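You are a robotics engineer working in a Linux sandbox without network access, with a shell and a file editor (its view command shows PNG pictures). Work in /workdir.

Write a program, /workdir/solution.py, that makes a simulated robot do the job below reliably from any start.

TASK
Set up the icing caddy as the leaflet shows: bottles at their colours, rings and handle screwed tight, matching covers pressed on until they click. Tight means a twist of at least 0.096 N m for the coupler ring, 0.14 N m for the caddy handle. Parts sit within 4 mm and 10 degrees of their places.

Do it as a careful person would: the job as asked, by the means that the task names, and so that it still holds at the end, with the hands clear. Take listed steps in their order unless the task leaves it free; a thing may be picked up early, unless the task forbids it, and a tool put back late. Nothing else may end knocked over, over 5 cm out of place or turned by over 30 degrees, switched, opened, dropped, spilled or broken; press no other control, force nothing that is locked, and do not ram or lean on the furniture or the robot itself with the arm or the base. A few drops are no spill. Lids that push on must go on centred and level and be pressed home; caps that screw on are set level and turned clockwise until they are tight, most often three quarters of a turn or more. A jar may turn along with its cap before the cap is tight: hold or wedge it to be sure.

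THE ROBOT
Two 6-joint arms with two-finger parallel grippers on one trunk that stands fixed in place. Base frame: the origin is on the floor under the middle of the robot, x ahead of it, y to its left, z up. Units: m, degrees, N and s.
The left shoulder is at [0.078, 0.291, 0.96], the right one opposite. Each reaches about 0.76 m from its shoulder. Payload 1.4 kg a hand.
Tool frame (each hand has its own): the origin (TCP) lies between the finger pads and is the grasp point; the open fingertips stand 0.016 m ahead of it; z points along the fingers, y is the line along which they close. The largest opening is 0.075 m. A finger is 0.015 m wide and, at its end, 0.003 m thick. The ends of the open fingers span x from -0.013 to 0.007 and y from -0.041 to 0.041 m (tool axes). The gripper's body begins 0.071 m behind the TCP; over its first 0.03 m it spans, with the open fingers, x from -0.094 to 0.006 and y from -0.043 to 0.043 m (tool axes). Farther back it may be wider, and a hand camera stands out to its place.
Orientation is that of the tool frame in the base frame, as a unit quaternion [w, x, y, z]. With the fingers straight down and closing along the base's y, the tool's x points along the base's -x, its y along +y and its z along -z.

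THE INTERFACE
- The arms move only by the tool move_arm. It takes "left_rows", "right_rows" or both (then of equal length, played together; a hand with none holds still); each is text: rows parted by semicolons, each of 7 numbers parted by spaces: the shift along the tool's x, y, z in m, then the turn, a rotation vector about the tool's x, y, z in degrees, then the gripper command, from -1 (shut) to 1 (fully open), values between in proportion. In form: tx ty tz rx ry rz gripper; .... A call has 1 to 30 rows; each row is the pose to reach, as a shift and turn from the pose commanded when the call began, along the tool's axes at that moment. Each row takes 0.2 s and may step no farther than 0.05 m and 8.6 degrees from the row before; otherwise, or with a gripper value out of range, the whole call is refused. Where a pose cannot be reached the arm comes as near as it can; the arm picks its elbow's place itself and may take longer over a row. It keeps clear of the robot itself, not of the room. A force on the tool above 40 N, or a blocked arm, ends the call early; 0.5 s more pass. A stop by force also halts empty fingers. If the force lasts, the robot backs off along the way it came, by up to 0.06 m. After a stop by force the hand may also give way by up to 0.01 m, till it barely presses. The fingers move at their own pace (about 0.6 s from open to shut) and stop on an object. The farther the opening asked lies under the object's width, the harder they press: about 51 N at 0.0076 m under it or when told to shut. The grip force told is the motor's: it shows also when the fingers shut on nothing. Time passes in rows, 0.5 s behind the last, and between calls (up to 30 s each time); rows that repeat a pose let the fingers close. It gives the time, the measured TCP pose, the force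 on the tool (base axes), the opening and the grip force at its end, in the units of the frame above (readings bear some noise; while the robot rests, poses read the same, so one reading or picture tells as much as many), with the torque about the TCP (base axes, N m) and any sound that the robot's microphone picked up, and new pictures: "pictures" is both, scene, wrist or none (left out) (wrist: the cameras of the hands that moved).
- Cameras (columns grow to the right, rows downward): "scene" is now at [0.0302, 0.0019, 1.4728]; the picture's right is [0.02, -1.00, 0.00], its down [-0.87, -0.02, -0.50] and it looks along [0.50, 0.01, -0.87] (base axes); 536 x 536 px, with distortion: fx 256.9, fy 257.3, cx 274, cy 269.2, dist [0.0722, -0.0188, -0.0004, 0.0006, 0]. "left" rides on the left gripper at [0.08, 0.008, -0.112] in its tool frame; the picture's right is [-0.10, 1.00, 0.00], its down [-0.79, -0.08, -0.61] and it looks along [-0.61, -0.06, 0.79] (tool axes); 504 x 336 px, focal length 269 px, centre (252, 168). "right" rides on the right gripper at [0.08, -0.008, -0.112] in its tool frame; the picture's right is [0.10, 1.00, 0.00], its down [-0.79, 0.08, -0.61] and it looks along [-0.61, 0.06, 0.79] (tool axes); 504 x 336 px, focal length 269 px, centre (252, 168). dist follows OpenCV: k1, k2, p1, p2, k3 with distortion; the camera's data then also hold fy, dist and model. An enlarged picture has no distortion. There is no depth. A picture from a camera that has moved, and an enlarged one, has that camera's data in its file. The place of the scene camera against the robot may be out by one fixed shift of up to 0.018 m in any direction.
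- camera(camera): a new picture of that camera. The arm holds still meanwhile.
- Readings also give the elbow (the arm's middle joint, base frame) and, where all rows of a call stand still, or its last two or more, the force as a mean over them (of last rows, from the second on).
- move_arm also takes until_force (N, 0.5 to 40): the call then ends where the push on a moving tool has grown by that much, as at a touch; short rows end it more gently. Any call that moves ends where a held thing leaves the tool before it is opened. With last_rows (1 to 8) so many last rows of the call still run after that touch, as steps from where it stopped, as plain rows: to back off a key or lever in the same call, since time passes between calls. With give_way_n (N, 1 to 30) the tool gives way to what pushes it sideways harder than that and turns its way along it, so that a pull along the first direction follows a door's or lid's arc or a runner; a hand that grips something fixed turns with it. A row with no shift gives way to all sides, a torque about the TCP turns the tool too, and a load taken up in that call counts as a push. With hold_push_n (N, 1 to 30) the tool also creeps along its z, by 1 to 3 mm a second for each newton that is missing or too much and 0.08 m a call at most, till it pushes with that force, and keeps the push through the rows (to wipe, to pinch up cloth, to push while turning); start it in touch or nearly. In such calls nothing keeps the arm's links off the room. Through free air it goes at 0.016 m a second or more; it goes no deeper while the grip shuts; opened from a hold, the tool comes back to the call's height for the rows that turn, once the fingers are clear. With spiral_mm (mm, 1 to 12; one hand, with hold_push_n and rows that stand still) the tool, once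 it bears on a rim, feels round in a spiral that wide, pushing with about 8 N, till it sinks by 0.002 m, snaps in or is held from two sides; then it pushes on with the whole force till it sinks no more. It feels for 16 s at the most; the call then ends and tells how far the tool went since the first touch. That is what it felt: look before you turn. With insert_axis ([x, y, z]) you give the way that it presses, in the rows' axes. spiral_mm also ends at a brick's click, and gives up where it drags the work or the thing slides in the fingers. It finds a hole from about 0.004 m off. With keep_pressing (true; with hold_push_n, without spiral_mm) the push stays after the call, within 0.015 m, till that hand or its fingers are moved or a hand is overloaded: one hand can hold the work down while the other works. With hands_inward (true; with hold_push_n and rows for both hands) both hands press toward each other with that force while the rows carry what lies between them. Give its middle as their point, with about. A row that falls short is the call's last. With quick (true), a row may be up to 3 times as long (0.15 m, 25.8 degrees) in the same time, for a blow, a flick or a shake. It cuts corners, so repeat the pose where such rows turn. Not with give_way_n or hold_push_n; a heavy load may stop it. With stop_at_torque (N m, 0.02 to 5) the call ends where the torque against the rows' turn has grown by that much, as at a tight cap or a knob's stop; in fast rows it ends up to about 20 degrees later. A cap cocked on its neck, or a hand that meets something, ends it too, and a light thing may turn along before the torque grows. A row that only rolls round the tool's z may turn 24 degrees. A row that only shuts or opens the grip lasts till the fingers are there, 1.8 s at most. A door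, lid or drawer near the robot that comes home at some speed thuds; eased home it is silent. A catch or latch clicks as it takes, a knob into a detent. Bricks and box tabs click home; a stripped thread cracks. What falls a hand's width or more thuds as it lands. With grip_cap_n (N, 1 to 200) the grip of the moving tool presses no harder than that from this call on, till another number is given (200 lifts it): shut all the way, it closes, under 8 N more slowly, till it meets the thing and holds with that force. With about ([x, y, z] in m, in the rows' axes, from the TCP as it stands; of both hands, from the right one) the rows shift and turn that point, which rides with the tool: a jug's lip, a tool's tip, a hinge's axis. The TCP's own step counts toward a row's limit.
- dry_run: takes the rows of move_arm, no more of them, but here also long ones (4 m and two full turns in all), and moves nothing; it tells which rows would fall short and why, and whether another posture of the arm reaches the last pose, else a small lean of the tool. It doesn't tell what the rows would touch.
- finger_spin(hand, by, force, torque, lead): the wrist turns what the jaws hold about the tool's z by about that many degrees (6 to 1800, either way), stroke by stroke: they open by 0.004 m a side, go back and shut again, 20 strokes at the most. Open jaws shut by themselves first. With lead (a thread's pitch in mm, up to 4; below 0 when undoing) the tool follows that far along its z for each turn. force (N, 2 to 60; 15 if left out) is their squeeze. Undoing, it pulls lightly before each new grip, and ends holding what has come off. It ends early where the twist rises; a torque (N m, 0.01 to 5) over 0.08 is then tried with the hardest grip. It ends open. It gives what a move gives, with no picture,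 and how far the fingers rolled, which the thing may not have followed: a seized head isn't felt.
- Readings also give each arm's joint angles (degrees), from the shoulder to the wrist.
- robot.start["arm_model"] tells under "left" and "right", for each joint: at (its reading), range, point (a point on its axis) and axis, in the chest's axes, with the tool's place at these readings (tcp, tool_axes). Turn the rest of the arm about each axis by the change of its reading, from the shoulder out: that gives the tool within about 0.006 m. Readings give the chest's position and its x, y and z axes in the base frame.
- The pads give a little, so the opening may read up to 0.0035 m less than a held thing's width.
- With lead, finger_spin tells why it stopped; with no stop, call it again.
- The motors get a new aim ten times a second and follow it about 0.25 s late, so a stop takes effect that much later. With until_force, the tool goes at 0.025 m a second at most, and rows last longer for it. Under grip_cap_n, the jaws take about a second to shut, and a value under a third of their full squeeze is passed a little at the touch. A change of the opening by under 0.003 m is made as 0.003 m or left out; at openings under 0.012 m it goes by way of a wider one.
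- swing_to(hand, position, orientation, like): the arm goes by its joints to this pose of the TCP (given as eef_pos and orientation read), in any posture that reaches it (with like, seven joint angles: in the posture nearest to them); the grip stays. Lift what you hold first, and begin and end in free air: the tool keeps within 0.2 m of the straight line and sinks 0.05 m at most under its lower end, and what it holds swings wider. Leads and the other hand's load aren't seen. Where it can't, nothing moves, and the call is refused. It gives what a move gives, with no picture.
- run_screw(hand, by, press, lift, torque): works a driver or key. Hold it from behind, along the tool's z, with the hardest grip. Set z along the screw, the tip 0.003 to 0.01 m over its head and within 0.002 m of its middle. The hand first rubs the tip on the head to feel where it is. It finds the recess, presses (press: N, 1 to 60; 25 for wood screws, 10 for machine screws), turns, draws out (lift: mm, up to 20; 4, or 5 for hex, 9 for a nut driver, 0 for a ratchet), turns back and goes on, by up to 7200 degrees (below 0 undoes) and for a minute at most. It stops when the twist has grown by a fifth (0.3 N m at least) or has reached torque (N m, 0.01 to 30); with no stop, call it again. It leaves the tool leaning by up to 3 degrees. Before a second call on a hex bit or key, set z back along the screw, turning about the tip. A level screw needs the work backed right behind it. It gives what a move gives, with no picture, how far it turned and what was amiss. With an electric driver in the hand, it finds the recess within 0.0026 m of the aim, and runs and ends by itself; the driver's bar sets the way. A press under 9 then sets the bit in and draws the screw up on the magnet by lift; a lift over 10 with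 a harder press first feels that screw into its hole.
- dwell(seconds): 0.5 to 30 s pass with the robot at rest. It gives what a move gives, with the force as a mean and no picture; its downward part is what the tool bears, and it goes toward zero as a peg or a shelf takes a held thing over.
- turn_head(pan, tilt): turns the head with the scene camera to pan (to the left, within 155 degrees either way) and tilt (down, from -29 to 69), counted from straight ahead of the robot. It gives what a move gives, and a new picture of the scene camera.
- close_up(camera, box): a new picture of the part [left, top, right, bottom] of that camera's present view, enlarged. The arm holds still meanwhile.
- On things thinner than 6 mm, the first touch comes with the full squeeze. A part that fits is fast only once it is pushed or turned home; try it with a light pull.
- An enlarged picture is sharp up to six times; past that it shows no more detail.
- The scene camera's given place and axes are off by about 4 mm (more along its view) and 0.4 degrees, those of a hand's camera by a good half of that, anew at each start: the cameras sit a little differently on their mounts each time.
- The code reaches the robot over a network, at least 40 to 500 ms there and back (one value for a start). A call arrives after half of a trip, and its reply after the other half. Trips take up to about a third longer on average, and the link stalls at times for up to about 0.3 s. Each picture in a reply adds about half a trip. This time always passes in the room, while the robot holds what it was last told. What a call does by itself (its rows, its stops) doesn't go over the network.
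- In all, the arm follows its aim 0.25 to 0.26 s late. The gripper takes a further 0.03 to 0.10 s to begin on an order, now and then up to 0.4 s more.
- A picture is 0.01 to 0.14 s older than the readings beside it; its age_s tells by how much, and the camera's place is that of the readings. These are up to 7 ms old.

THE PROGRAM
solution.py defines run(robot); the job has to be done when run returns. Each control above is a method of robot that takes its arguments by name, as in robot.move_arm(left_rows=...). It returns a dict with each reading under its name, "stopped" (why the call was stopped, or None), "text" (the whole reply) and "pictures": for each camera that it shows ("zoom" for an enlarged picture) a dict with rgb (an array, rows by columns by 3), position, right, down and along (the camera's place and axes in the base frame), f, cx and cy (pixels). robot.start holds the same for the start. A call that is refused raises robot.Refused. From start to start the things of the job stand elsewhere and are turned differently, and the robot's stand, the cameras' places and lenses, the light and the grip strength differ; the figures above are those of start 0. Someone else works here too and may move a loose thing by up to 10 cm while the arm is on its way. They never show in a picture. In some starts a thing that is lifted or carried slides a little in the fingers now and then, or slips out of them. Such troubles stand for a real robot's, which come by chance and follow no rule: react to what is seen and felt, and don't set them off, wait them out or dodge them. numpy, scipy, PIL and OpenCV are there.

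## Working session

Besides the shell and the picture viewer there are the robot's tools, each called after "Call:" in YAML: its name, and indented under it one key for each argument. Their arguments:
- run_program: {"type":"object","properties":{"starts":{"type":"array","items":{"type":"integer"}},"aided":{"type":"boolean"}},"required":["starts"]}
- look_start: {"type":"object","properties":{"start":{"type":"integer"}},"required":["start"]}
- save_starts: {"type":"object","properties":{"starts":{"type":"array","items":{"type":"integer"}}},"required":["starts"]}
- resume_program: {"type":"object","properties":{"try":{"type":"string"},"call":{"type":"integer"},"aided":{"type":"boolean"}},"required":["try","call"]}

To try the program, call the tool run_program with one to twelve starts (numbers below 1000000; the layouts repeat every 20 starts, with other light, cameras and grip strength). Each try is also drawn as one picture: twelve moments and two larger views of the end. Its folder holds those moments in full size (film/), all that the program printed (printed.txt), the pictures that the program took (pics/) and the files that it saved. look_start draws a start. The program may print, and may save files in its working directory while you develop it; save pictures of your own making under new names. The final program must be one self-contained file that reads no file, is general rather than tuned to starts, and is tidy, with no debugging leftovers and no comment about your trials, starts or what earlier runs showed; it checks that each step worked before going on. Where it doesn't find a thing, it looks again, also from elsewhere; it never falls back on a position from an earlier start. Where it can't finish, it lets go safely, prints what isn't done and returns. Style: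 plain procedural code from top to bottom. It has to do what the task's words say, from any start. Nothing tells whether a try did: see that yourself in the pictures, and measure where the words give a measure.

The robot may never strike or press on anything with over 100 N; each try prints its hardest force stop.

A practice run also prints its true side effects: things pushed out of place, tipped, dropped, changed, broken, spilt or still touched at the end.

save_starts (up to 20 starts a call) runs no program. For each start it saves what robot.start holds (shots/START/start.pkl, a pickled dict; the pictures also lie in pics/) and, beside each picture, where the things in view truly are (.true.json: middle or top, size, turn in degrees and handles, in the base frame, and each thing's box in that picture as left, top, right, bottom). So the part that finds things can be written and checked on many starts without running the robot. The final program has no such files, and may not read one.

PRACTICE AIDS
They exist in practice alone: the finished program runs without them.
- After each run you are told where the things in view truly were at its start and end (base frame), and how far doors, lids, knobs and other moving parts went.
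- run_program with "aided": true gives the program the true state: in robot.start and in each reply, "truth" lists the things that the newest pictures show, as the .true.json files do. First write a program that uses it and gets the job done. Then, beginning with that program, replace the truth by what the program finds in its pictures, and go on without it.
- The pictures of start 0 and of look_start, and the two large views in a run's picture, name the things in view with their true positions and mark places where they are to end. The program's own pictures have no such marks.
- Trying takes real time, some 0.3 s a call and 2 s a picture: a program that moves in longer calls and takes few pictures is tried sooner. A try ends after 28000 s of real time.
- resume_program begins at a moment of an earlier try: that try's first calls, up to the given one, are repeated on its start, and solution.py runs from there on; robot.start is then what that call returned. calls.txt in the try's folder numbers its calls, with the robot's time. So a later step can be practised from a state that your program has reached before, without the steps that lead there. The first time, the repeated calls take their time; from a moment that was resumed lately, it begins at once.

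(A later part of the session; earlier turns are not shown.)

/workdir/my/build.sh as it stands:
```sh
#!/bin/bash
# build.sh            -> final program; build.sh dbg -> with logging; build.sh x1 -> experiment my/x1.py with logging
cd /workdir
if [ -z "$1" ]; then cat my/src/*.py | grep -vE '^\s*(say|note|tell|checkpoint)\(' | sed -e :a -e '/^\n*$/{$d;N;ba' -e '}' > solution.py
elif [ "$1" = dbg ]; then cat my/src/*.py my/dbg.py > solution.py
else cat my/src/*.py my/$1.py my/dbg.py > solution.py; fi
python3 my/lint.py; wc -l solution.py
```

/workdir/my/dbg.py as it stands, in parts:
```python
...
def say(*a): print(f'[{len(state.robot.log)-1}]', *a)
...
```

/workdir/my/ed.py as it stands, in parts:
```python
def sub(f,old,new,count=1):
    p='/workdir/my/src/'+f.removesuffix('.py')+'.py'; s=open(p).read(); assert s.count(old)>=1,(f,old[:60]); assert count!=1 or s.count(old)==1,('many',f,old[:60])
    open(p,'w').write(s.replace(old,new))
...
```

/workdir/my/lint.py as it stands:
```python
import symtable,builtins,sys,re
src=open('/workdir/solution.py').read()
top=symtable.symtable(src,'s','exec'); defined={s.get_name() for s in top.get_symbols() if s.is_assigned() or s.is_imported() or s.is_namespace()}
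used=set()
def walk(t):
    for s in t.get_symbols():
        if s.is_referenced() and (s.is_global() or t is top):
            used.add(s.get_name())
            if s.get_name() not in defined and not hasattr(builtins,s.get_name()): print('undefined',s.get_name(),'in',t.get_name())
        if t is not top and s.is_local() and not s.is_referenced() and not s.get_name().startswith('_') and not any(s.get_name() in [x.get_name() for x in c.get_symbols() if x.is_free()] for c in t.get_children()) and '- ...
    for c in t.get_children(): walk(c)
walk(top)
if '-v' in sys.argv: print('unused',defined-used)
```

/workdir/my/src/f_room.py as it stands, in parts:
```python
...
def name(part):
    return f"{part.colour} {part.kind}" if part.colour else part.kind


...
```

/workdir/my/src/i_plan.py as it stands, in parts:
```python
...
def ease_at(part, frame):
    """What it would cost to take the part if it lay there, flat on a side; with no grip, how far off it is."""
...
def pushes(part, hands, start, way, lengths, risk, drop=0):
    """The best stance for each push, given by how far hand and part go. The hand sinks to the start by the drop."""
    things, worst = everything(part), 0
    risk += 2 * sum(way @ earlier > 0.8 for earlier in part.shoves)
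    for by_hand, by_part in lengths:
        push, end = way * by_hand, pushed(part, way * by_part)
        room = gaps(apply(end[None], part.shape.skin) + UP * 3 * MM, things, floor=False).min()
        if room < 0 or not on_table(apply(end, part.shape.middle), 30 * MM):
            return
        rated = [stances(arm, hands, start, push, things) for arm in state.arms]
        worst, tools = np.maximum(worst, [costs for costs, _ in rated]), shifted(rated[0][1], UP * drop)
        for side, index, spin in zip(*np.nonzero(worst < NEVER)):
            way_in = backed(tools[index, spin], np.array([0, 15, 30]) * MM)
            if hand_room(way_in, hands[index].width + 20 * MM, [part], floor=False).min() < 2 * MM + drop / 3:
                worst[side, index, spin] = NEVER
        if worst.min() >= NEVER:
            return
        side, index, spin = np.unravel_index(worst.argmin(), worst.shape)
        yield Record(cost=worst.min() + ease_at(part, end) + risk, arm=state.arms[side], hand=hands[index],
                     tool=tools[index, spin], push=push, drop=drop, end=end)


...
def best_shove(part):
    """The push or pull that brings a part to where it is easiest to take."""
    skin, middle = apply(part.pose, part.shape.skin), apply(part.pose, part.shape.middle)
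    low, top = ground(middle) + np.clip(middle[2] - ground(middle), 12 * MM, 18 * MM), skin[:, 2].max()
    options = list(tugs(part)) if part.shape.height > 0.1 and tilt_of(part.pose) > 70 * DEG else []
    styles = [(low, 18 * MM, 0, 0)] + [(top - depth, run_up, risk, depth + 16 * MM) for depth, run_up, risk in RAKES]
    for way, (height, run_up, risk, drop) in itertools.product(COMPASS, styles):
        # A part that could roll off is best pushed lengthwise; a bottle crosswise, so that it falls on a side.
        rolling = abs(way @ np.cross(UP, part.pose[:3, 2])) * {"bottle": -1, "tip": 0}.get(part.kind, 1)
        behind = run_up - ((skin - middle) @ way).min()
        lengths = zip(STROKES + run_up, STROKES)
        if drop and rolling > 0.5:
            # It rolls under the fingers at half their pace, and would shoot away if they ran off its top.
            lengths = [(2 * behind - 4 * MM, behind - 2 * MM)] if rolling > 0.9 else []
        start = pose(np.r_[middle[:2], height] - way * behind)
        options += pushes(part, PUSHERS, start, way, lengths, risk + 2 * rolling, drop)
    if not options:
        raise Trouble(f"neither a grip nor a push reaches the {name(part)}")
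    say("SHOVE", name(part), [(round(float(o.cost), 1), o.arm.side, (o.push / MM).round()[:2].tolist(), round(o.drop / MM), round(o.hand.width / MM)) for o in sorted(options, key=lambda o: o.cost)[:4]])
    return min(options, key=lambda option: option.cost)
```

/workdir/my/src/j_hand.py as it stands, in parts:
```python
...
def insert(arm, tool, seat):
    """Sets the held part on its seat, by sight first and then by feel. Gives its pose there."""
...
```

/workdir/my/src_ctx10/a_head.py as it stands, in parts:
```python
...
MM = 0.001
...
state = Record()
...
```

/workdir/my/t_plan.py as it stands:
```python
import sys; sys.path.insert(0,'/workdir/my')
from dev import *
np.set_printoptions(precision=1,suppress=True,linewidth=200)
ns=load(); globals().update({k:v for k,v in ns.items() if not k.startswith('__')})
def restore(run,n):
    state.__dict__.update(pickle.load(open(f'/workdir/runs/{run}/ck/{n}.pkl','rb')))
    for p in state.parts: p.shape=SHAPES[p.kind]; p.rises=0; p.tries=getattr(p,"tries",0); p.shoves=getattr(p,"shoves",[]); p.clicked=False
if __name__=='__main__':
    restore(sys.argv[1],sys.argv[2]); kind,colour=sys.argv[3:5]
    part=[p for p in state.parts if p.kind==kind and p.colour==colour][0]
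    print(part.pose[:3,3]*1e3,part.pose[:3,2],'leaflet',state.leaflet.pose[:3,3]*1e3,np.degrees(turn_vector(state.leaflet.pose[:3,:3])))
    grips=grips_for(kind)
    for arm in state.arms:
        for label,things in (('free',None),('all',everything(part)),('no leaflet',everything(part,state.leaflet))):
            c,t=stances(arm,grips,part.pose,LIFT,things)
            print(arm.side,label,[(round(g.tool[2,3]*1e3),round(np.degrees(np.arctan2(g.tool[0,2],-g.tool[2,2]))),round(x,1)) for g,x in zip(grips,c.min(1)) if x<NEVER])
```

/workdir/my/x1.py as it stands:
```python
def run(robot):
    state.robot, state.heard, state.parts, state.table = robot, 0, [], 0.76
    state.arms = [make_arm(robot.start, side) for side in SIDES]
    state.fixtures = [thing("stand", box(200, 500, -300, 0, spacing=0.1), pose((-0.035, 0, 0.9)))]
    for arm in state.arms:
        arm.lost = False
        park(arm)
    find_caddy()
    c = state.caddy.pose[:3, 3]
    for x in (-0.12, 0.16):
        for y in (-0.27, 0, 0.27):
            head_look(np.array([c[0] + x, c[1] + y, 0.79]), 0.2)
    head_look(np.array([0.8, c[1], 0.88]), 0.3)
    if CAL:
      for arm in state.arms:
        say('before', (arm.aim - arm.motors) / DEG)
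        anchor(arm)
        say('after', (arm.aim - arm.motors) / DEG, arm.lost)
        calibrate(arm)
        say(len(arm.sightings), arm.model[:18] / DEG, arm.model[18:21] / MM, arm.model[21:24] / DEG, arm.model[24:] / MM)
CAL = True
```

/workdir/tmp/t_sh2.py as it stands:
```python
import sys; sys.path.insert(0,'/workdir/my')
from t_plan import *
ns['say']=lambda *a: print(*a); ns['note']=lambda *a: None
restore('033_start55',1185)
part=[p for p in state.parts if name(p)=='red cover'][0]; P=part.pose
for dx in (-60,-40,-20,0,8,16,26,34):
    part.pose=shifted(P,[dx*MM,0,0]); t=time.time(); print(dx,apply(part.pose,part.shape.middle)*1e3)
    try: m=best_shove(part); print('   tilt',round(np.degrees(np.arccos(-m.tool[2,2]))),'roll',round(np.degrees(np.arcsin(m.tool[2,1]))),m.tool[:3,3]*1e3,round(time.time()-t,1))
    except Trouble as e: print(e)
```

```bash
cd /workdir && cat my/src/j_hand.py my/src/k_job.py
```

```text
# ---------------------------------------------------------------- taking and putting

GRIP_FORCE = 35


def set_fingers(arm, opening, force=GRIP_FORCE):
    arm.opening = opening
    send(arm, arm.aim[None], grip_cap_n=force)


def opening_for(tools, width, part):
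    """The opening with most room on both sides of the fingers."""
    openings = np.minimum(width + np.array([20, 16, 12, 9, 6]) * MM, 75 * MM)
    things = everything(part)
    outside = [hand_room(tools, opening, things, floor=False).min() + 1 * MM for opening in openings]
    return openings[np.minimum(outside, (openings - width) / 2).round(3).argmax()]


def sight_part(arm, part):
    """Looks at a part with the hand camera. Gives its pose as this hand finds it."""
    shape, others = part.shape, screens(part)
    picture = hand_look(arm, apply(part.pose, shape.middle), shape.size + 20 * MM)
    frames = [part.pose] + best_scans(picture, shape, [part.pose], 12 * MM, 1, others=others)
    prior = rest_doubt(part, part.pose, 3) + doubt([0, 0, 2], 0)
    found = max((fit([picture], shape, part.pose, prior, 4 * MM, others, start=frame) for frame in frames),
                key=lambda one: one.support)
    note(picture, [(part.shape, found.pose)], "part")
    say("  part", name(part), round(found.support, 2), found.count, (found.pivot - apply(part.pose, part.shape.middle)) / MM, turn_vector(found.pose[:3, :3] @ part.pose[:3, :3].T) / DEG)
    if found.count < 20:
        raise Trouble(f"the {name(part)} is hidden from the hand's camera")
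    if found.support < 0.42:
        state.misses.append((part.kind, apply(part.pose, shape.middle)))
        part.pose, part.perched = part.pose if part.seat else None, False
        raise Trouble(f"the {name(part)} is not where it was")
    if part.kind in TWO_FACED and not part.seat:
        other = fit([picture], shape, flipped(part, found.pose), prior, 4 * MM, others)
        if other.support > found.support + 0.05:
            part.pose = other.pose
            raise Trouble(f"the {name(part)} lies the other way round")
    return found.pose


def off_ground(tool, opening, margin):
    """The tool's pose, raised where the hand would come nearer to the ground than the margin."""
    skin = apply(tool, hand_skin(opening))
    return shifted(tool, UP * max((ground(skin) - skin[:, 2]).max() + margin, 0))


def drawn_in(arm, tool):
    """The tool's pose, drawn toward the robot by up to 15 mm where the arm would be at full stretch."""
    tools = shifted(tool, np.outer(range(16), [-MM, 0, 0]))
    return tools[(joints_for(arm, shifted(tools, arm.trim))[1] > 2 * DEG).argmax()] if tool[0, 3] > 0.65 else tool


def approach(arm, part, tool, grip, play=0):
    """Brings the open fingers round the part, after a close look at it. Gives the part's pose."""
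    set_fingers(arm, opening_for(line(backed(tool, grip.back), tool, 20 * MM), grip.width + play, part))
    travel(arm, joints_for(arm, backed(tool, grip.back))[0])
    frame = sight_part(arm, part)
    rise = (apply(frame, part.shape.middle) - apply(part.pose, part.shape.middle))[2]
    tool = drawn_in(arm, off_ground(frame @ inverse(part.pose) @ tool, arm.opening, rise + 1.5 * MM))
    arm.retreat = backed(tool, grip.back)
    reach(arm, tool, 1.5 * MM)
    return frame


def squeeze(arm, part, width, force=GRIP_FORCE):
    set_fingers(arm, 0, force)
    say("  width", round(arm.width / MM, 1), round(width / MM, 1))
    if not -5 < (arm.width - width) / MM < (4 if part.kind == "tip" else 2):
        raise Trouble(f"the fingers did not get the {name(part)}")


def centred(shape, grip):
    """The part's pose in the tool's frame, once the fingers have pushed it into the middle between them."""
    by_ends = abs(grip[1, 2]) > 0.7
    across = grip[:3, :3] @ unit(grip[1, :3] * ([0, 0, 1] if by_ends else [1, 1, 0]))
    point = apply(grip, shape.middle if by_ends else UP * np.clip(inverse(grip)[2, 3], 0, shape.height))
    return shifted(turned(grip, between(across, np.array([0, 1, 0])), point), [0, -point[1], 0])


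def take(arm, part, tool, grip, play=0):
    part.perched = part.clicked = False
    frame = approach(arm, part, tool, grip, play)
    lie = centred(part.shape, inverse(tool_of(arm)) @ frame)
    squeeze(arm, part, grip.width)
    arm.held, arm.hold, arm.grip, arm.retreat = part, grip, lie, None


def pick(part, leg):
    take(leg.arm, part, leg.pick, leg.grip, leg.play)
    leg.arm.retreat = shifted(tool_of(leg.arm), LIFT)
    withdraw(leg.arm, fade=False)


def shove(part):
    """Pushes or pulls a part that no grip reaches along the ground with the fingertips."""
    move = best_shove(part)
    arm, way, pinched = move.arm, unit(move.push), move.hand.width > 0
    part.shoves.append(way)
    park(other_than(arm))
    wanted = approach(arm, part, move.tool, move.hand) @ inverse(part.pose) @ move.tool
    start, opening = tool_of(arm), arm.opening
    sunk = drawn_in(arm, shifted(start, -UP * move.drop))
    end = shifted(sunk, way * max(norm(move.push) - 2 * max(way @ (sunk - wanted)[:3, 3], 0), 0))
    corners = [start, sunk, end, shifted(end, UP * move.drop)]
    if pinched:
        set_fingers(arm, 0, 15)
    arm.retreat = backed(corners[-1], move.hand.back)
    trace(arm, np.vstack([line(*ends, 3 * MM) for ends in itertools.pairwise(corners)]), fade=False)
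    if pinched:
        set_fingers(arm, opening)
    part.pose, part.perched = move.end, False
    withdraw(arm)


def held_pose(arm):
    return tool_of(arm) @ arm.grip


def slides(picture, shape, frame, tool):
    """The likeliest poses of a part that may have slid or turned between the fingers."""
    field = edge_field(picture, 0.8 * MM * picture.f / norm(tool[:3, 3] - picture.pose[:3, 3]))
    shifts = np.mgrid[-36:37:2, 0:1, -36:37:2].reshape(3, -1).T * MM
    ranked = []
    for angle in np.arange(-60, 61, 4) * DEG:
        start = turned(frame, tool[:3, 1] * angle, tool[:3, 3])
        local, _, normals = visible_edges(picture, shape, start, [])
        ways = shifts @ tool[:3, :3].T
        ways = ways[gaps(tool[:3, 3] + 6 * MM * tool[:3, 2] - ways[None], [thing("", shape, start)], False)[0] < 6 * MM]
        if len(local) > 12 and len(ways):
            pixels = project(picture, apply(start, local) + ways[:, None])
            scores = ((sample(field, pixels) * doubled(normals)).sum(2) * inside(picture, pixels)).sum(1)
            ranked += [(scores[k] / (len(local) + 5), shifted(start, ways[k])) for k in np.argsort(-scores)[:8]]
    chosen = []
    for _, start in sorted(ranked, key=lambda one: -one[0]):
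        if all(norm(apply(start, shape.corners) - apply(other, shape.corners)).max() > 7 * MM for other in chosen):
            chosen.append(start)
    return chosen[:10]


def sight_held(arm, picture):
    """Measures how the part lies in the fingers: it can slide and turn between them, but hardly sideways."""
    part, tool, others, expected = arm.held, tool_of(arm), screens(), held_pose(arm)
    prior = doubt([2, 0.7, 2], [0.7, 2, 0.7], tool[:3, :3])

    def refine(start, reach, slack=1):
        return fit([picture], part.shape, start, slack * prior, reach, others, tool[:3, 3])

    def distances(frame):
        return np.sort(norm(apply(frame, [0 * UP, part.shape.height * UP]) - picture.pose[:3, 3]))

    def merit(one):
        """A change of distance is believed less readily: a glossy rim makes a part look narrower than it is."""
        change = abs(distances(one.pose) - distances(expected)).max()
        return one.support - min(0.015 * change / MM, 0.11) + 0.03 * (one is found)

    found = refine(expected, 4 * MM)
    if found.support < 0.7:
        starts = [expected] + [flipped(part, expected)] * (part.kind in TWO_FACED)
        starts = [start for frame in starts for start in slides(picture, part.shape, frame, tool)]
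        found = max([found] + [refine(refine(start, 3 * MM, 4).pose, 2 * MM) for start in starts], key=merit)
    say("  held", round(found.support, 2), found.count, (inverse(tool) @ found.pose @ inverse(arm.grip))[:3, 3] / MM, turn_vector((inverse(tool) @ found.pose @ inverse(arm.grip))[:3, :3]) / DEG)
    if found.support > 0.4:
        arm.grip = inverse(tool) @ found.pose


def aligned(frame, goal, square):
    """The goal, spun about its axis to come nearest to the frame; a square part only by quarter turns."""
    near = turn(between(frame[:3, 2], goal[:3, 2])) @ frame[:3, :3]
    spin = turn_vector(goal[:3, :3].T @ near)[2]
    return spun(goal, np.round(spin / (np.pi / 2)) * np.pi / 2 if square else spin)


def let_go(arm):
    """Opens the fingers, at first only a little so that a round part cannot roll off, and draws them out."""
    part, tool, width = arm.held, tool_of(arm), arm.width + 1 * MM
    part.pose = held_pose(arm)
    way = line(tool, backed(tool, arm.hold.back), 20 * MM)
    arm.held, arm.retreat = None, way[-1]
    if tilt_of(part.pose) > 45 * DEG:
        set_fingers(arm, width + 4 * MM)
        state.robot.dwell(seconds=2)
    set_fingers(arm, opening_for(way, width, part))
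    withdraw(arm)


def withdraw(arm, **options):
    """Takes the hand out the way it came, as far as the arm can follow."""
    way = line(tool_of(arm), arm.retreat, 6 * MM)
    arm.retreat, arm.push = None, np.zeros(3)
    within = np.cumprod(joints_for(arm, shifted(way, arm.trim))[1] > -2 * DEG) > 0
    if within.any():
        trace(arm, way[within], **options)


def put_down(arm, tool, frame):
    """Puts the held part on the ground, to be taken anew with another grip."""
    part = arm.held
    travel(arm, joints_for(arm, shifted(tool, LIFT))[0])
    picture = hand_look(arm, apply(held_pose(arm), part.shape.middle), part.shape.size + 15 * MM)
    sight_held(arm, picture)
    note(picture, [(part.shape, held_pose(arm))], "held")
    tool = settle(part.shape, aligned(held_pose(arm), frame, arm.hold.flat)) @ inverse(arm.grip)
    tool = off_ground(tool, arm.width, 0)
    with contextlib.suppress(Hindered):
        reach(arm, shifted(tool, UP * 6 * MM), 2 * MM)
        glide(arm, tool, 2 * MM, push=-UP * 0.8)
    say("  put", (tool_of(arm) - tool)[:3, 3] / MM)
    let_go(arm)
    part.pose = settle(part.shape, part.pose)


# ---------------------------------------------------------------- fitting a part

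# Where a part is tried, from the place seen: along the camera's line of sight, which is the less sure, and across.
NUDGES = np.array([[0, 0], [-1.8, 0], [2, 0], [0, 1.3], [0, -1.3], [-3.3, 0], [3.6, 0]])


def joined(things):
    """Several things as one shape, in the world frame."""
    edges = [np.column_stack([apply(one.pose, one.shape.edges[:, :3]),
                              (one.shape.edges[:, 3:12].reshape(-1, 3) @ one.pose[:3, :3].T).reshape(-1, 9),
                              one.shape.edges[:, 12]]) for one in things]
    return Record(edges=np.vstack(edges), hulls=hulls_of(things))


def find_seat(picture, seat, part, frame):
    """The seat's pose in a picture, by what it is made of; the part at the frame hides some of that."""
    mouth = apply(seat.pose, UP * seat.depth)
    others = screens(part, *seat.base) + placed(part.shape.hulls, frame)
    found = fit([picture], joined(seat.base), np.eye(4), doubt(2, 0.4), 3.5 * MM, others, mouth)
    note(picture, [(part.shape, frame), (joined(seat.base), found.pose)], "seat")
    say("  seat", round(found.support, 2), found.count, (found.pivot - mouth) / MM)
    return shifted(seat.pose, found.pivot - mouth if found.support > 0.3 else np.zeros(3))


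def sight_seat(arm, seat):
    """Sees the held part and its seat in one picture. Gives the pose that the part is to reach."""
    part, mouth = arm.held, apply(seat.pose, UP * seat.depth)
    between_both = (held_pose(arm)[:3, 3] + mouth) / 2 + UP * min(part.shape.height, 0.06) / 4
    picture = hand_look(arm, between_both, seat.view)
    sight_held(arm, picture)
    return aligned(held_pose(arm), find_seat(picture, seat, part, held_pose(arm)), arm.hold.flat)


def lower(arm, goal, height, force=0):
    """Takes the held part straight to a height over its goal. Gives the height that it has reached."""
    glide(arm, shifted(goal, UP * height) @ inverse(arm.grip), 2 * MM, push=-UP * force)
    say("  lower", round(height / MM, 1), force, (held_pose(arm) - goal)[:3, 3] / MM)
    return held_pose(arm)[2, 3] - goal[2, 3]


def insert(arm, tool, seat):
    """Sets the held part on its seat, by sight first and then by feel. Gives its pose there."""
    away = unit((seat.pose[:3, 3] - apply(tool, CAMERA_PLACE)) * [1, 1, 0])
    # The brush's dark foot cannot be made out in front of its dark hole, so it is looked at a little beyond.
    aside = away * 16 * MM * (arm.held.kind == "brush")
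    hover = seat.depth + 5 * MM
    travel(arm, joints_for(arm, shifted(tool, UP * seat.lift + aside))[0])
    for nudge in (seat.play * NUDGES - [0.7 * MM, 0]) @ [away, np.cross(UP, away)]:
        for offset in (aside, 0):
            goal = shifted(sight_seat(arm, seat), nudge)
            if hand_room((goal @ inverse(arm.grip))[None], arm.width + 4 * MM, everything())[0] < -2 * MM:
                raise Trouble(f"the {name(arm.held)} lies badly in the fingers")
            reach(arm, shifted(goal, UP * hover + offset) @ inverse(arm.grip))
        entered = lower(arm, goal, seat.depth - 6 * MM) < seat.depth - 2.5 * MM
        if entered and any(abs(lower(arm, goal, 0, force)) < 3 * seat.play for force in (1.5, 4)):
            return goal
        lower(arm, goal, hover)
        if aside.any():
            lower(arm, shifted(goal, aside), hover)
    raise Trouble(f"the {name(arm.held)} does not go on its seat")


def foot_offset(arm, height):
    """How far the held handle's foot is from the stud's axis, by the head camera, if it is at that height."""
    frame, others = held_pose(arm), screens()
    picture = head_look(state.caddy.pose[:3, 3] + UP * 30 * MM, 0.06)
    track_caddy(picture, placed(arm.held.shape.hulls, frame))
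    stud, frame[2, 3] = np.r_[state.caddy.pose[:2, 3], height], height
    shifts = [*np.mgrid[-12:13:4, -10:11:5, 0:1].reshape(3, -1).T * MM, stud - frame[:3, 3]]
    fits = [fit([picture], STEM, frame, doubt([8, 8, 0.05], 1.5), 3 * MM, others, frame[:3, 3], shifted(frame, shift))
            for shift in shifts]
    # The stem is darker than anything round it.
    shades = [np.median(picture.lab[silhouette(picture, STEM.pieces[:1], one.pose), 0]) for one in fits]
    found = max((one for one, shade in zip(fits, shades) if shade <= 1.3 * min(shades)),
                key=lambda one: one.support - 4 * norm(one.pivot - stud))
    note(picture, [(STEM, found.pose)], "foot")
    say("  foot", round(found.support, 2), found.count, (found.pivot - stud) / MM, (found.pivot - frame[:3, 3]) / MM, between(UP, found.pose[:3, 2]) / DEG)
    if found.support < 0.35:
        raise Trouble("the handle's foot cannot be seen")
    return (found.pivot - stud) * [1, 1, 0]


def mount(arm, tool, seat):
    """Puts the handle over the stud. When it lands on the stud's top instead, the aim is set right by that miss."""
< truncated lines 298-352 >
... for arm, grip in itertools.product(state.arms, grips_for("cover")):
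        costs, tools = (row[0] for row in stances(arm, [grip], part.pose, 5 * MM * UP, everything(part)))
        costs += 60 * wrist_lever(arm, tools) + grip.cost + failures(part, arm, grip) + NEVER * (not grip.fitting)
        options.append((costs.min(), arm, grip, tools[costs.argmin()]))
    cost, arm, grip, tool = min(options, key=lambda option: option[0])
    if cost >= NEVER:
        raise Trouble(f"there is no room to press the {name(part)}")
    say("PRESS", name(part), arm.side, round(np.arcsin(grip.tool[0, 2]) / DEG), wrist_lever(arm, tool))
    park(other_than(arm))
    part.failed.append((arm.side, grip.tool))
    take(arm, part, tool, grip)
    press(arm, held_pose(arm))
    let_go(arm)
    check_seated(arm, part, part.seat)


def aslant(picture, part, seat):
    """The good fits of a part that may have stuck aslant on its seat."""
    mouth, others = apply(seat.pose, UP * seat.depth), screens(part)
    frames = [shifted(turned(seat.pose, way * tilt, mouth), UP * tilt * 10 * MM)
              for way in COMPASS for tilt in np.arange(10, 41, 10) * DEG]
    fits = [fit([picture], part.shape, frame, doubt(2, 5), 3 * MM, others)
            for frame in best_scans(picture, part.shape, frames, 6 * MM, 6, others=others)]
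    return [one for one in fits if one.support > 0.56]


def sits(picture, part, seat):
    """Whether the picture shows the part upright on its seat. Gives also the part's pose, if it is seen."""
    expected = aligned(part.pose, find_seat(picture, seat, part, part.pose), False)
    fits = [fit([picture], part.shape, expected, doubt(2, 3), 4 * MM, screens(part), start=start)
            for start in (expected, part.pose)]
    enough = 0.47 if picture.camera == "scene" else 0.53
    if max(one.support for one in fits) < enough:
        fits += aslant(picture, part, seat)
    found = max(fits, key=lambda one: one.support)
    offset = found.pivot - apply(expected, part.shape.middle)
    note(picture, [(part.shape, found.pose)], "sits")
    say("  sits", picture.camera, round(found.support, 2), found.count, offset / MM, round(tilt_of(found.pose) / DEG, 1))
    if found.support < enough:
        return False, None
    return norm(offset) < 3.5 * MM and tilt_of(found.pose) < 8 * DEG, found.pose


def book(part, seat):
    part.failed = part.failed if part.seat else []
    part.seat, part.pose, part.perched = seat, seat.pose, False
    part.fast = part.clicked if part.kind == "cover" else not seat.thread


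def check_seated(arm, part, seat):
    """Books the part as seated if either camera shows it so; else it counts as loose again."""
    middle, half = apply(part.pose, part.shape.middle), part.shape.size + 25 * MM
    good, frame = sits(hand_look(arm, middle, half), part, seat)
    if not good:
        park(arm)
        good = sits(head_look(middle, half), part, seat)[0]
    if not good:
        part.seat, part.pose, part.perched = None, frame, frame is not None
        raise Trouble(f"the {name(part)} does not sit in its place")
    book(part, seat)


def confirm(part):
    """Checks that a part which only rests on its seat is still there."""
    middle, seat = apply(part.pose, part.shape.middle), part.seat
    if not sits(head_look(middle, 0.06), part, seat)[0]:
        arm = state.arms[int(middle[1] < 0)]
        travel(arm, views_of(arm, middle, 1)[0])
        check_seated(arm, part, seat)
        park(arm)


# ---------------------------------------------------------------- screwing

def orbit(arm, frame, tool, start, end, sink=0, **options):
    """Carries the tool, given in the frame, round that frame's axis from one spin to another."""
    share = np.linspace(0, 1, int(abs(end - start) / (7 * DEG)) + 2)[1:, None]
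    trace(arm, frame @ pose(-UP * sink * share, turn(UP * (start + share * (end - start)))) @ tool, **options)


def best_stroke(part):
    """The arm and the grip with the longest stroke round the part, and the spins at which it begins and ends."""
    grips = [grip for grip in grips_for(part.kind) if grip.fitting and grip.cost < 1.3 and grip.tool[0, 2] > -0.01]
    spans = np.array([free_turns(arm, grips, part, part.pose) for arm in state.arms])
    costs = np.array([[[grip.cost + failures(part, arm, grip)] for grip in grips] for arm in state.arms])
    merits = np.where(spans > 0, np.minimum(spans, 200 * DEG) - 30 * DEG * costs, -NEVER)
    if merits.max() <= -NEVER:
        raise Trouble(f"there is no room to turn the {name(part)}")
    side, index, spin = np.unravel_index(merits.argmax(), spans.shape)
    first = spin * 2 * np.pi / len(SPINS)
    return state.arms[side], grips[index], first, first - spans[side, index, spin]


def stroke(arm, frame, tool, start, end, thread, push):
    """Turns clockwise in short pieces, till the twist rises or the fingers slide off. Gives the spin reached."""
    spins = np.linspace(start, end, int((start - end) / (13.9 * DEG)) + 2)
    lead = thread.pitch / (2 * np.pi)
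    for before, after in zip(spins, spins[1:]):
        orbit(arm, shifted(frame, UP * lead * (before - start)), tool, before, after, lead * (before - after),
              push=-UP * push, fade=False)
        astray = (tool_of(arm) - spun(frame, after) @ tool)[:2, 3]
        say("   twist", round(after / DEG), arm.torque[2], astray / MM)
        if arm.torque[2] > thread.twist or norm(astray) > 6 * MM:
            break
    return after


def sight_height(arm, part, frame):
    """Where the screwed part is, as this hand finds it, and how high it still is over its tight place."""
    picture = hand_look(arm, apply(frame, UP * max(part.shape.height - 30 * MM, 0)), 45 * MM)
    home = shifted(part.seat.pose, -UP * part.seat.thread.length)
    if part.kind == "ring":
        home = shifted(find_seat(picture, part.seat, part, frame), -UP * part.seat.thread.length)
    found = fit([picture], part.shape, frame, doubt([1, 1, 3], 0.3), 4 * MM, screens(part))
    note(picture, [(part.shape, found.pose)], "height")
    say("  height", round(found.support, 2), found.count, (found.pose - frame)[:3, 3] / MM, round((found.pose - home)[2, 3] / MM, 1))
    if found.support > 0.4:
        frame = shifted(frame, UP * (found.pose - frame)[2, 3])
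    return frame, (frame - home)[2, 3]


def screw(part):
    """Turns the part on its thread till two strokes have met the twist of a tight part at the thread's end."""
    thread = part.seat.thread
    arm, grip, first, last = best_stroke(part)
    say("SCREW", name(part), arm.side, round(np.arcsin(grip.tool[0, 2]) / DEG), round((first - last) / DEG))
    park(other_than(arm))
    part.failed.append((arm.side, grip.tool))
    spin, swept = (first + last) / 2, 0
    frame = approach(arm, part, spun(part.pose, spin) @ grip.tool, grip)
    opening = min(arm.opening, grip.width + 14 * MM)
    for _ in range(int(2 * (thread.length / thread.pitch + 1) * 2 * np.pi / max(first - last, 45 * DEG))):
        squeeze(arm, part, grip.width, thread.squeeze)
        arm.retreat = None
        starting = swept < np.pi and len(part.failed) == 1
        reached = stroke(arm, frame, grip.tool, spin, last, thread, 1.5 * starting)
        rose, swept = arm.torque[2] > thread.twist, swept + spin - reached
        if starting:
            glide(arm, tool_of(arm))
        frame = shifted(frame, UP * thread.pitch * (reached - spin) / (2 * np.pi))
        set_fingers(arm, opening)
        spin = (first + last) / 2 if reached > last + 20 * DEG or rose else first
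        orbit(arm, frame, grip.tool, reached, spin)
        arm.retreat = backed(tool_of(arm), grip.back)
        frame, height = sight_height(arm, part, frame)
        part.pose = shifted(part.seat.pose, UP * np.clip(height - thread.length, -thread.length, 0))
        part.rises += rose and height < thread.slack
        tell(part)
        if part.rises >= 2:
            part.pose, part.fast = shifted(part.seat.pose, -UP * thread.length), True
            break
    withdraw(arm)
    if not part.fast:
        raise Trouble(f"the {name(part)} is not tight yet")


# ---------------------------------------------------------------- the job

# In mm: how high a part's foot is over the caddy's top when it is set on, how deep it goes in or over,
# from how high it is brought, half of what a picture of it takes in, and its play on the seat.
SEATS = {"brush": (-24.5, 24.5, 38, 70, 1.7), "bottle": (-24.5, 24.5, 38, 90, 2.2), "tip": (75.8, 10.4, 25, 40, 1),
         "ring": (73.7, 40, 54, 45, 1), "cover": (82, 31.7, 46, 50, 1), "handle": (4.2, 10, 131, 100, 1)}
# The squeeze lets the fingers slip well before a thread would strip; the twist is the reading of a tight part.
THREADS = {"ring": Record(length=10 * MM, pitch=3.3 * MM, slack=3 * MM, squeeze=17, twist=0.21),
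           "handle": Record(length=4.2 * MM, pitch=1 * MM, slack=4.5 * MM, squeeze=26, twist=0.28)}


def seat_for(kind, colour):
    height, depth, lift, view, play = np.array(SEATS[kind]) * MM
    spot = state.sockets[colour] if colour else BRUSH_HOLE * (kind == "brush")
    stack = [part for part in state.parts if colour and part.seat and part.seat.colour == colour]
    return Record(colour=colour, base=stack or [state.caddy], pose=state.caddy.pose @ pose(spot + UP * height),
                  depth=depth, lift=lift, view=view, play=play, thread=THREADS.get(kind))


def seated(kind, colour):
    return next((part for part in state.parts if part.kind == kind and part.seat and part.seat.colour == colour), None)


def choose(parts):
    """Of these loose parts, the one that is easiest to take."""
    if all(part.pose is None for part in parts):
        parts[0].pose = look_around(parts[0])
    return min((part for part in parts if part.pose is not None),
               key=lambda part: (not part.perched, part.tries, tilt_of(part.pose) > 0.3, part.pose[0, 3]))


def landed(parts, seat):
    """Looks whether one of these parts, missing since it was handled, has fallen on the seat or is perched there."""
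    part = max(parts, key=lambda part: (part.pose is None, part.tries))
    if part.pose is None and any(one.tries for one in parts):
        part.pose = seat.pose
        good, frame = sits(head_look(apply(seat.pose, part.shape.middle), part.shape.size + 15 * MM), part, seat)
        part.pose, part.perched = frame, frame is not None
        if good:
            book(part, seat)
    return part.seat is not None


def bring(kind, colour):
    """Takes a part and fits it, or else puts it down so that it can be taken with a better grip."""
    survey()
    if kind == "ring":
        confirm(seated("tip", colour))
    seat = seat_for(kind, colour)
    loose = [part for part in state.parts if part.kind == kind and part.colour in (None, colour) and not part.seat]
    if landed(loose, seat):
        return
    part = choose(loose)
    part.tries += 1
    leg = plan(part, seat)
    if leg is None:
        if kind != "bottle" and any(one.kind == kind and not one.seat and not one.tries for one in state.parts):
            raise Trouble(f"no grip reaches the {name(part)} yet")
        shove(part)
        return
    arm = leg.arm
    park(other_than(arm))
    part.failed.append((arm.side, leg.grip.tool))
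    pick(part, leg)
    if leg.last:
        goal = set_on(arm, leg.put, seat)
        if kind == "cover":
            press(arm, goal)
        let_go(arm)
        check_seated(arm, part, seat_for(kind, colour))
        tell(part)
    else:
        put_down(arm, leg.put, leg.frame)
        part.failed.pop()
        part.tries -= 1


def recover():
    """Leaves both hands empty and clear of the work."""
    for arm in state.arms:
        arm.push = np.zeros(3)
        if not arm.held and arm.opening < arm.width:
            set_fingers(arm, min(arm.width + 14 * MM, 75 * MM))
        if arm.retreat is not None:
            withdraw(arm)
        if arm.held:
            put_down(arm, *spare_place(arm))


def attempt(action, *arguments):
    """Runs an action from a clear start. Tells whether it went through."""
    try:
        recover()
        action(*arguments)
        return True
    except (Trouble, state.robot.Refused, ValueError, IndexError, cv2.error) as trouble:
        print(f"Setback: {trouble}.")
        return False


def insist(action, *arguments):
    return any(attempt(action, *arguments) for _ in range(4))


def finished(step):
    part = seated(*step)
    return part is not None and part.fast


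def park_both():
    for arm in state.arms:
        park(arm)


def prepare(robot):
    """Finds the things and learns the arms' errors. Tells whether that worked."""
    state.robot, state.table = robot, 0.76
    state.parts, state.misses, state.white = [], [], {}
    state.arms = [make_arm(robot.start, side) for side in SIDES]
    state.caddy, state.tray, state.leaflet = thing("caddy", CADDY), thing("tray", TRAY), thing("leaflet", LEAFLET)
    state.holder, state.peg = thing("holder", HOLDER), thing("peg", PEG)
    state.fixtures = [state.caddy, state.tray, state.leaflet, state.holder, state.peg,
                      thing("stand", STAND, pose((-0.035, 0, 0.91)))]
    if not (insist(park_both) and insist(find_caddy) and insist(find_fixtures)):
        return False
    state.parts = [thing(kind, SHAPES[kind], colour=colour) for kind in ("bottle", "cover") for colour in COLOURS]
    state.parts += [thing(kind, SHAPES[kind]) for kind in ["handle", "brush"] + ["tip"] * 4 + ["ring"] * 4]
    return insist(survey) and all(insist(calibrate, arm) for arm in state.arms)


def steps():
    """The leaflet's steps. Far sockets come first, and of those the one across from where such parts lie."""
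    out = [("brush", None)]
    for kind in ("bottle", "tip", "ring", "cover"):
        side = np.sign(sum((part.pose - state.caddy.pose)[1, 3] for part in state.parts
                           if part.kind == kind and part.pose is not None))
        out += [(kind, colour) for colour in sorted(COLOURS, key=lambda one: state.sockets[one] @ [-2, side, 0])]
    return out + [("handle", None)]


def work():
    """Goes through the steps. Within one kind of part, a place that gives trouble waits for the others."""
    tries = dict.fromkeys(steps(), 0)
    while todo := [step for step in tries if not finished(step)]:
        step = min((step for step in todo if step[0] == todo[0][0]), key=lambda step: tries[step] // 5)
        if tries[step] == 20:
            break
        tries[step] += 1
        checkpoint(*step)
        if seated(*step):
            attempt(press_home if step[0] == "cover" else screw, seated(*step))
        else:
            attempt(bring, *step)
    insist(park_both)
    names = [f"{kind} at {colour}" if colour else kind for kind, colour in todo]
    print("Not done: " + ", ".join(names) if todo else "Done.")


def run(robot):
    if prepare(robot):
        work()
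    else:
        print("Not done: nothing is set up, as the caddy could not be found or measured.")
```

```bash
cd /workdir && python3 tmp/t_sh2.py
```

```text
-60 [ 694.  -278.5  774.9]
SHOVE red cover [(6.9, 'right', [-81.0, -47.0], 0, 0), (7.5, 'right', [-81.0, 46.0], 0, 0), (7.6, 'right', [-59.0, -34.0], 0, 0), (8.1, 'right', [-59.0, 34.0], 0, 0)]
   tilt 50 roll 0 [ 719.2 -260.3  785.2] 20.4
-40 [ 714.  -278.5  774.9]
SHOVE red cover [(12.3, 'right', [-42.0, -72.0], 28, 0), (13.6, 'right', [-42.0, -72.0], 21, 0), (14.2, 'right', [-29.0, -50.0], 28, 0), (14.4, 'right', [-38.0, -65.0], 21, 0)]
   tilt 50 roll 0 [ 717.8 -254.5  816.8] 15.7
-20 [ 734.  -278.5  774.9]
SHOVE red cover [(17.7, 'right', [-42.0, -72.0], 21, 0), (17.9, 'right', [-38.0, -65.0], 21, 0), (19.5, 'right', [-48.0, -82.0], 21, -10), (19.6, 'right', [-29.0, -50.0], 21, 0)]
   tilt 55 roll 0 [ 737.  -254.7  815.7] 10.4
0 [ 754.  -278.5  774.9]
SHOVE red cover [(23.3, 'right', [-48.0, -82.0], 21, -10), (25.6, 'right', [-35.0, -61.0], 21, -10), (26.0, 'right', [-75.0, 0.0], 21, -10), (26.7, 'right', [-46.0, 81.0], 0, -10)]
   tilt 65 roll 52 [ 761.7 -244.7  813.3] 5.5
8 [ 762.  -278.5  774.9]
SHOVE red cover [(29.0, 'right', [-34.0, 59.0], 0, -10), (30.4, 'right', [-21.0, 37.0], 0, -10), (30.6, 'right', [0.0, 43.0], 0, -10), (31.9, 'right', [0.0, 68.0], 0, -10)]
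   tilt 60 roll 49 [ 768.8 -314.3  782.9] 3.8
16 [ 770.  -278.5  774.9]
SHOVE red cover [(31.9, 'right', [0.0, 43.0], 0, -10), (33.2, 'right', [0.0, 68.0], 0, -10), (33.9, 'right', [22.0, 37.0], 0, -10), (35.9, 'right', [0.0, 33.0], 28, -10)]
   tilt 60 roll 49 [ 756.1 -319.1  782.9] 2.7
26 [ 780.  -278.5  774.9]
SHOVE red cover [(33.8, 'right', [0.0, 43.0], 0, -10), (35.7, 'right', [22.0, 37.0], 0, -10), (37.6, 'right', [0.0, 33.0], 28, -10), (38.0, 'right', [37.0, 21.0], 0, -10)]
   tilt 60 roll 49 [ 766.1 -319.1  782.9] 1.4
34 [ 788.  -278.5  774.9]
SHOVE red cover [(35.4, 'right', [0.0, 43.0], 0, -10), (37.8, 'right', [22.0, 37.0], 0, -10), (39.1, 'right', [0.0, 33.0], 28, -10), (39.9, 'right', [37.0, 21.0], 0, -10)]
   tilt 65 roll 52 [ 773.5 -319.1  781.7] 1.0
```

```bash
cd /workdir && cat my/ed.py && cat > tmp/e6.py <<'EOF'
import sys; sys.path.insert(0,'/workdir/my')
from ed import *
sub('i_plan.py','''        if drop and rolling > 0.5:
''','''        if drop and rolling > 0.27:
''')
sub('i_plan.py','if rolling > 0.9 else []','if rolling > 0.96 else []')
sub('i_plan.py','''        yield Record(cost=worst.min() + ease_at(part, end) + risk, arm=state.arms[side], hand=hands[index],
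''','''        yield Record(cost=worst.min() + risk, ease=ease_at(part, end), arm=state.arms[side], hand=hands[index],
''')
sub('i_plan.py','''    say("SHOVE", name(part), [(round(float(o.cost), 1), o.arm.side, (o.push / MM).round()[:2].tolist(), round(o.drop / MM), round(o.hand.width / MM)) for o in sorted(options, key=lambda o: o.cost)[:4]])
    return min(options, key=lambda option: option.cost)
''','''    present = ease_at(part, part.pose)
    options.sort(key=lambda option: (option.ease > present - 1, option.cost + option.ease))
    say("SHOVE", name(part), round(present, 1), [(round(float(o.cost), 1), round(float(o.ease), 1), o.arm.side, (o.push / MM).round()[:2].tolist(), round(o.drop / MM), round(o.hand.width / MM)) for o in options[:4]])
    return options[0]
''')
EOF
python3 tmp/e6.py && my/build.sh dbg && python3 tmp/t_sh2.py
```

```text
def sub(f,old,new,count=1):
    p='/workdir/my/src/'+f.removesuffix('.py')+'.py'; s=open(p).read(); assert s.count(old)>=1,(f,old[:60]); assert count!=1 or s.count(old)==1,('many',f,old[:60])
    open(p,'w').write(s.replace(old,new))
def func(f,name,new):
    "replaces a top-level def"
    import re
    p='/workdir/my/src/'+f.removesuffix('.py')+'.py'; s=open(p).read(); m=re.search(rf'^def {name}\(.*?(?=\n\n\n|\n*\Z)',s,re.S|re.M); assert m,name
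    open(p,'w').write(s[:m.start()]+new.strip('\n')+s[m.end():])
undefined experiment in run
2170 solution.py
-60 [ 694.  -278.5  774.9]
SHOVE red cover 9.4 [(2.1, 4.8, 'right', [-81.0, -47.0], 0, 0), (2.5, 5.0, 'right', [-81.0, 46.0], 0, 0), (2.1, 5.4, 'right', [-59.0, -34.0], 0, 0), (2.5, 5.6, 'right', [-59.0, 34.0], 0, 0)]
   tilt 50 roll 0 [ 719.2 -260.3  785.2] 12.9
-40 [ 714.  -278.5  774.9]
SHOVE red cover 13.1 [(6.9, 8.5, 'right', [-51.0, 0.0], 28, 0), (8.9, 6.6, 'right', [-75.0, 0.0], 21, 0), (8.6, 8.5, 'right', [-51.0, 0.0], 21, 0), (9.4, 9.7, 'right', [-35.0, 0.0], 21, 0)]
   tilt 50 roll 0 [ 729.4 -278.5  816.8] 11.1
-20 [ 734.  -278.5  774.9]
SHOVE red cover 23.0 [(8.0, 11.6, 'right', [-51.0, 0.0], 28, -10), (10.6, 9.7, 'right', [-75.0, 0.0], 21, -10), (9.8, 11.6, 'right', [-51.0, 0.0], 21, -10), (3.8, 19.9, 'right', [-34.0, 59.0], 0, -10)]
   tilt 55 roll 32 [ 748.5 -278.5  815.7] 7.5
0 [ 754.  -278.5  774.9]
SHOVE red cover 26.0 [(11.7, 14.3, 'right', [-75.0, 0.0], 21, -10), (5.3, 21.5, 'right', [-46.0, 81.0], 0, -10), (4.4, 22.9, 'right', [-34.0, 59.0], 0, -10), (4.3, 24.4, 'right', [-21.0, 37.0], 0, -10)]
   tilt 65 roll 52 [ 779.1 -278.5  813.3] 4.6
8 [ 762.  -278.5  774.9]
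SHOVE red cover 27.2 [(4.9, 24.0, 'right', [-34.0, 59.0], 0, -10), (4.8, 25.6, 'right', [-21.0, 37.0], 0, -10), (9.7, 23.4, 'right', [-51.0, 0.0], 28, -10), (9.2, 24.0, 'right', [-44.0, 25.0], 28, -10)]
   tilt 60 roll 49 [ 768.8 -314.3  782.9] 3.1
16 [ 770.  -278.5  774.9]
SHOVE red cover 28.4 [(10.9, 25.2, 'right', [-44.0, 25.0], 28, -10), (11.4, 25.2, 'right', [-44.0, 25.0], 21, -10), (12.3, 24.6, 'right', [-51.0, 0.0], 21, -10), (12.4, 25.8, 'right', [-35.0, 0.0], 21, -10)]
   tilt 65 roll 52 [ 779.7 -288.4  813.3] 2.2
26 [ 780.  -278.5  774.9]
SHOVE red cover 29.9 [(12.9, 27.7, 'right', [-30.0, 17.0], 21, -10), (13.5, 27.3, 'right', [-35.0, 0.0], 21, -10), (3.7, 30.2, 'right', [0.0, 43.0], 0, -10), (3.7, 32.0, 'right', [22.0, 37.0], 0, -10)]
   tilt 65 roll 52 [ 782.2 -288.2  813.3] 1.1
34 [ 788.  -278.5  774.9]
SHOVE red cover 31.1 [(4.1, 31.4, 'right', [0.0, 43.0], 0, -10), (4.6, 33.2, 'right', [22.0, 37.0], 0, -10), (7.7, 31.4, 'right', [0.0, 33.0], 28, -10), (5.4, 34.5, 'right', [37.0, 21.0], 0, -10)]
   tilt 65 roll 52 [ 773.5 -319.1  781.7] 0.7
```

```bash
cd /workdir && my/build.sh x30 && tail -20 my/dbg.py
```

```text
2200 solution.py
    state.__dict__.update(pickle.loads(zlib.decompress(base64.b64decode(RESUME[1])))); state.robot = robot; state.offset = RESUME[0]
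    for p in state.parts: p.shape = SHAPES[p.kind]; p.tries = getattr(p, "tries", 0); p.shoves = getattr(p, "shoves", []); p.clicked = getattr(p, "clicked", False)
    return True
def note(picture, items, label):
    im = cv2.resize((np.clip(picture.rgb, 0, 1) ** 0.8 * 255).astype(np.uint8)[..., ::-1], None, fx=1.5, fy=1.5, interpolation=cv2.INTER_CUBIC)
    for (shape, frame), col in zip(items, [(255, 0, 255), (255, 255, 0), (0, 255, 0)]):
        for u, v in (visible_edges(picture, shape, frame, [])[1] * 1.5).astype(int): im[max(v - 1, 0):v + 1, max(u - 1, 0):u + 1] = col
    os.makedirs('dbg', exist_ok=True); n = len(state.robot.log) - 1
    cv2.imwrite(f'dbg/{n:04d}_{label}.jpg', im)
    pickle.dump((picture.pose, picture.blockers, [f for s, f in items]), open(f'dbg/{n:04d}_{label}.pkl', 'wb'))
def tell(part):
    held = [a for a in state.arms if a.held is part]; mid = apply(held_pose(held[0]) if held else part.pose, part.shape.middle)
    say('   TRUTH', [(t['centre'], t['yaw'], t['tilt']) for t in state.robot.truth or [] if t['name'].endswith(part.kind) and norm(np.array(t['centre']) - mid) < 0.04], 'believed', (mid / MM).round())
_attempt = attempt
def attempt(action, *arguments):
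    try: return _attempt(action, *arguments)
    except Exception:
        print('EXCEPTION', traceback.format_exc()[-1200:]); state.crashes = getattr(state, 'crashes', 0) + 1
        if state.crashes > 3: raise
        return False
```

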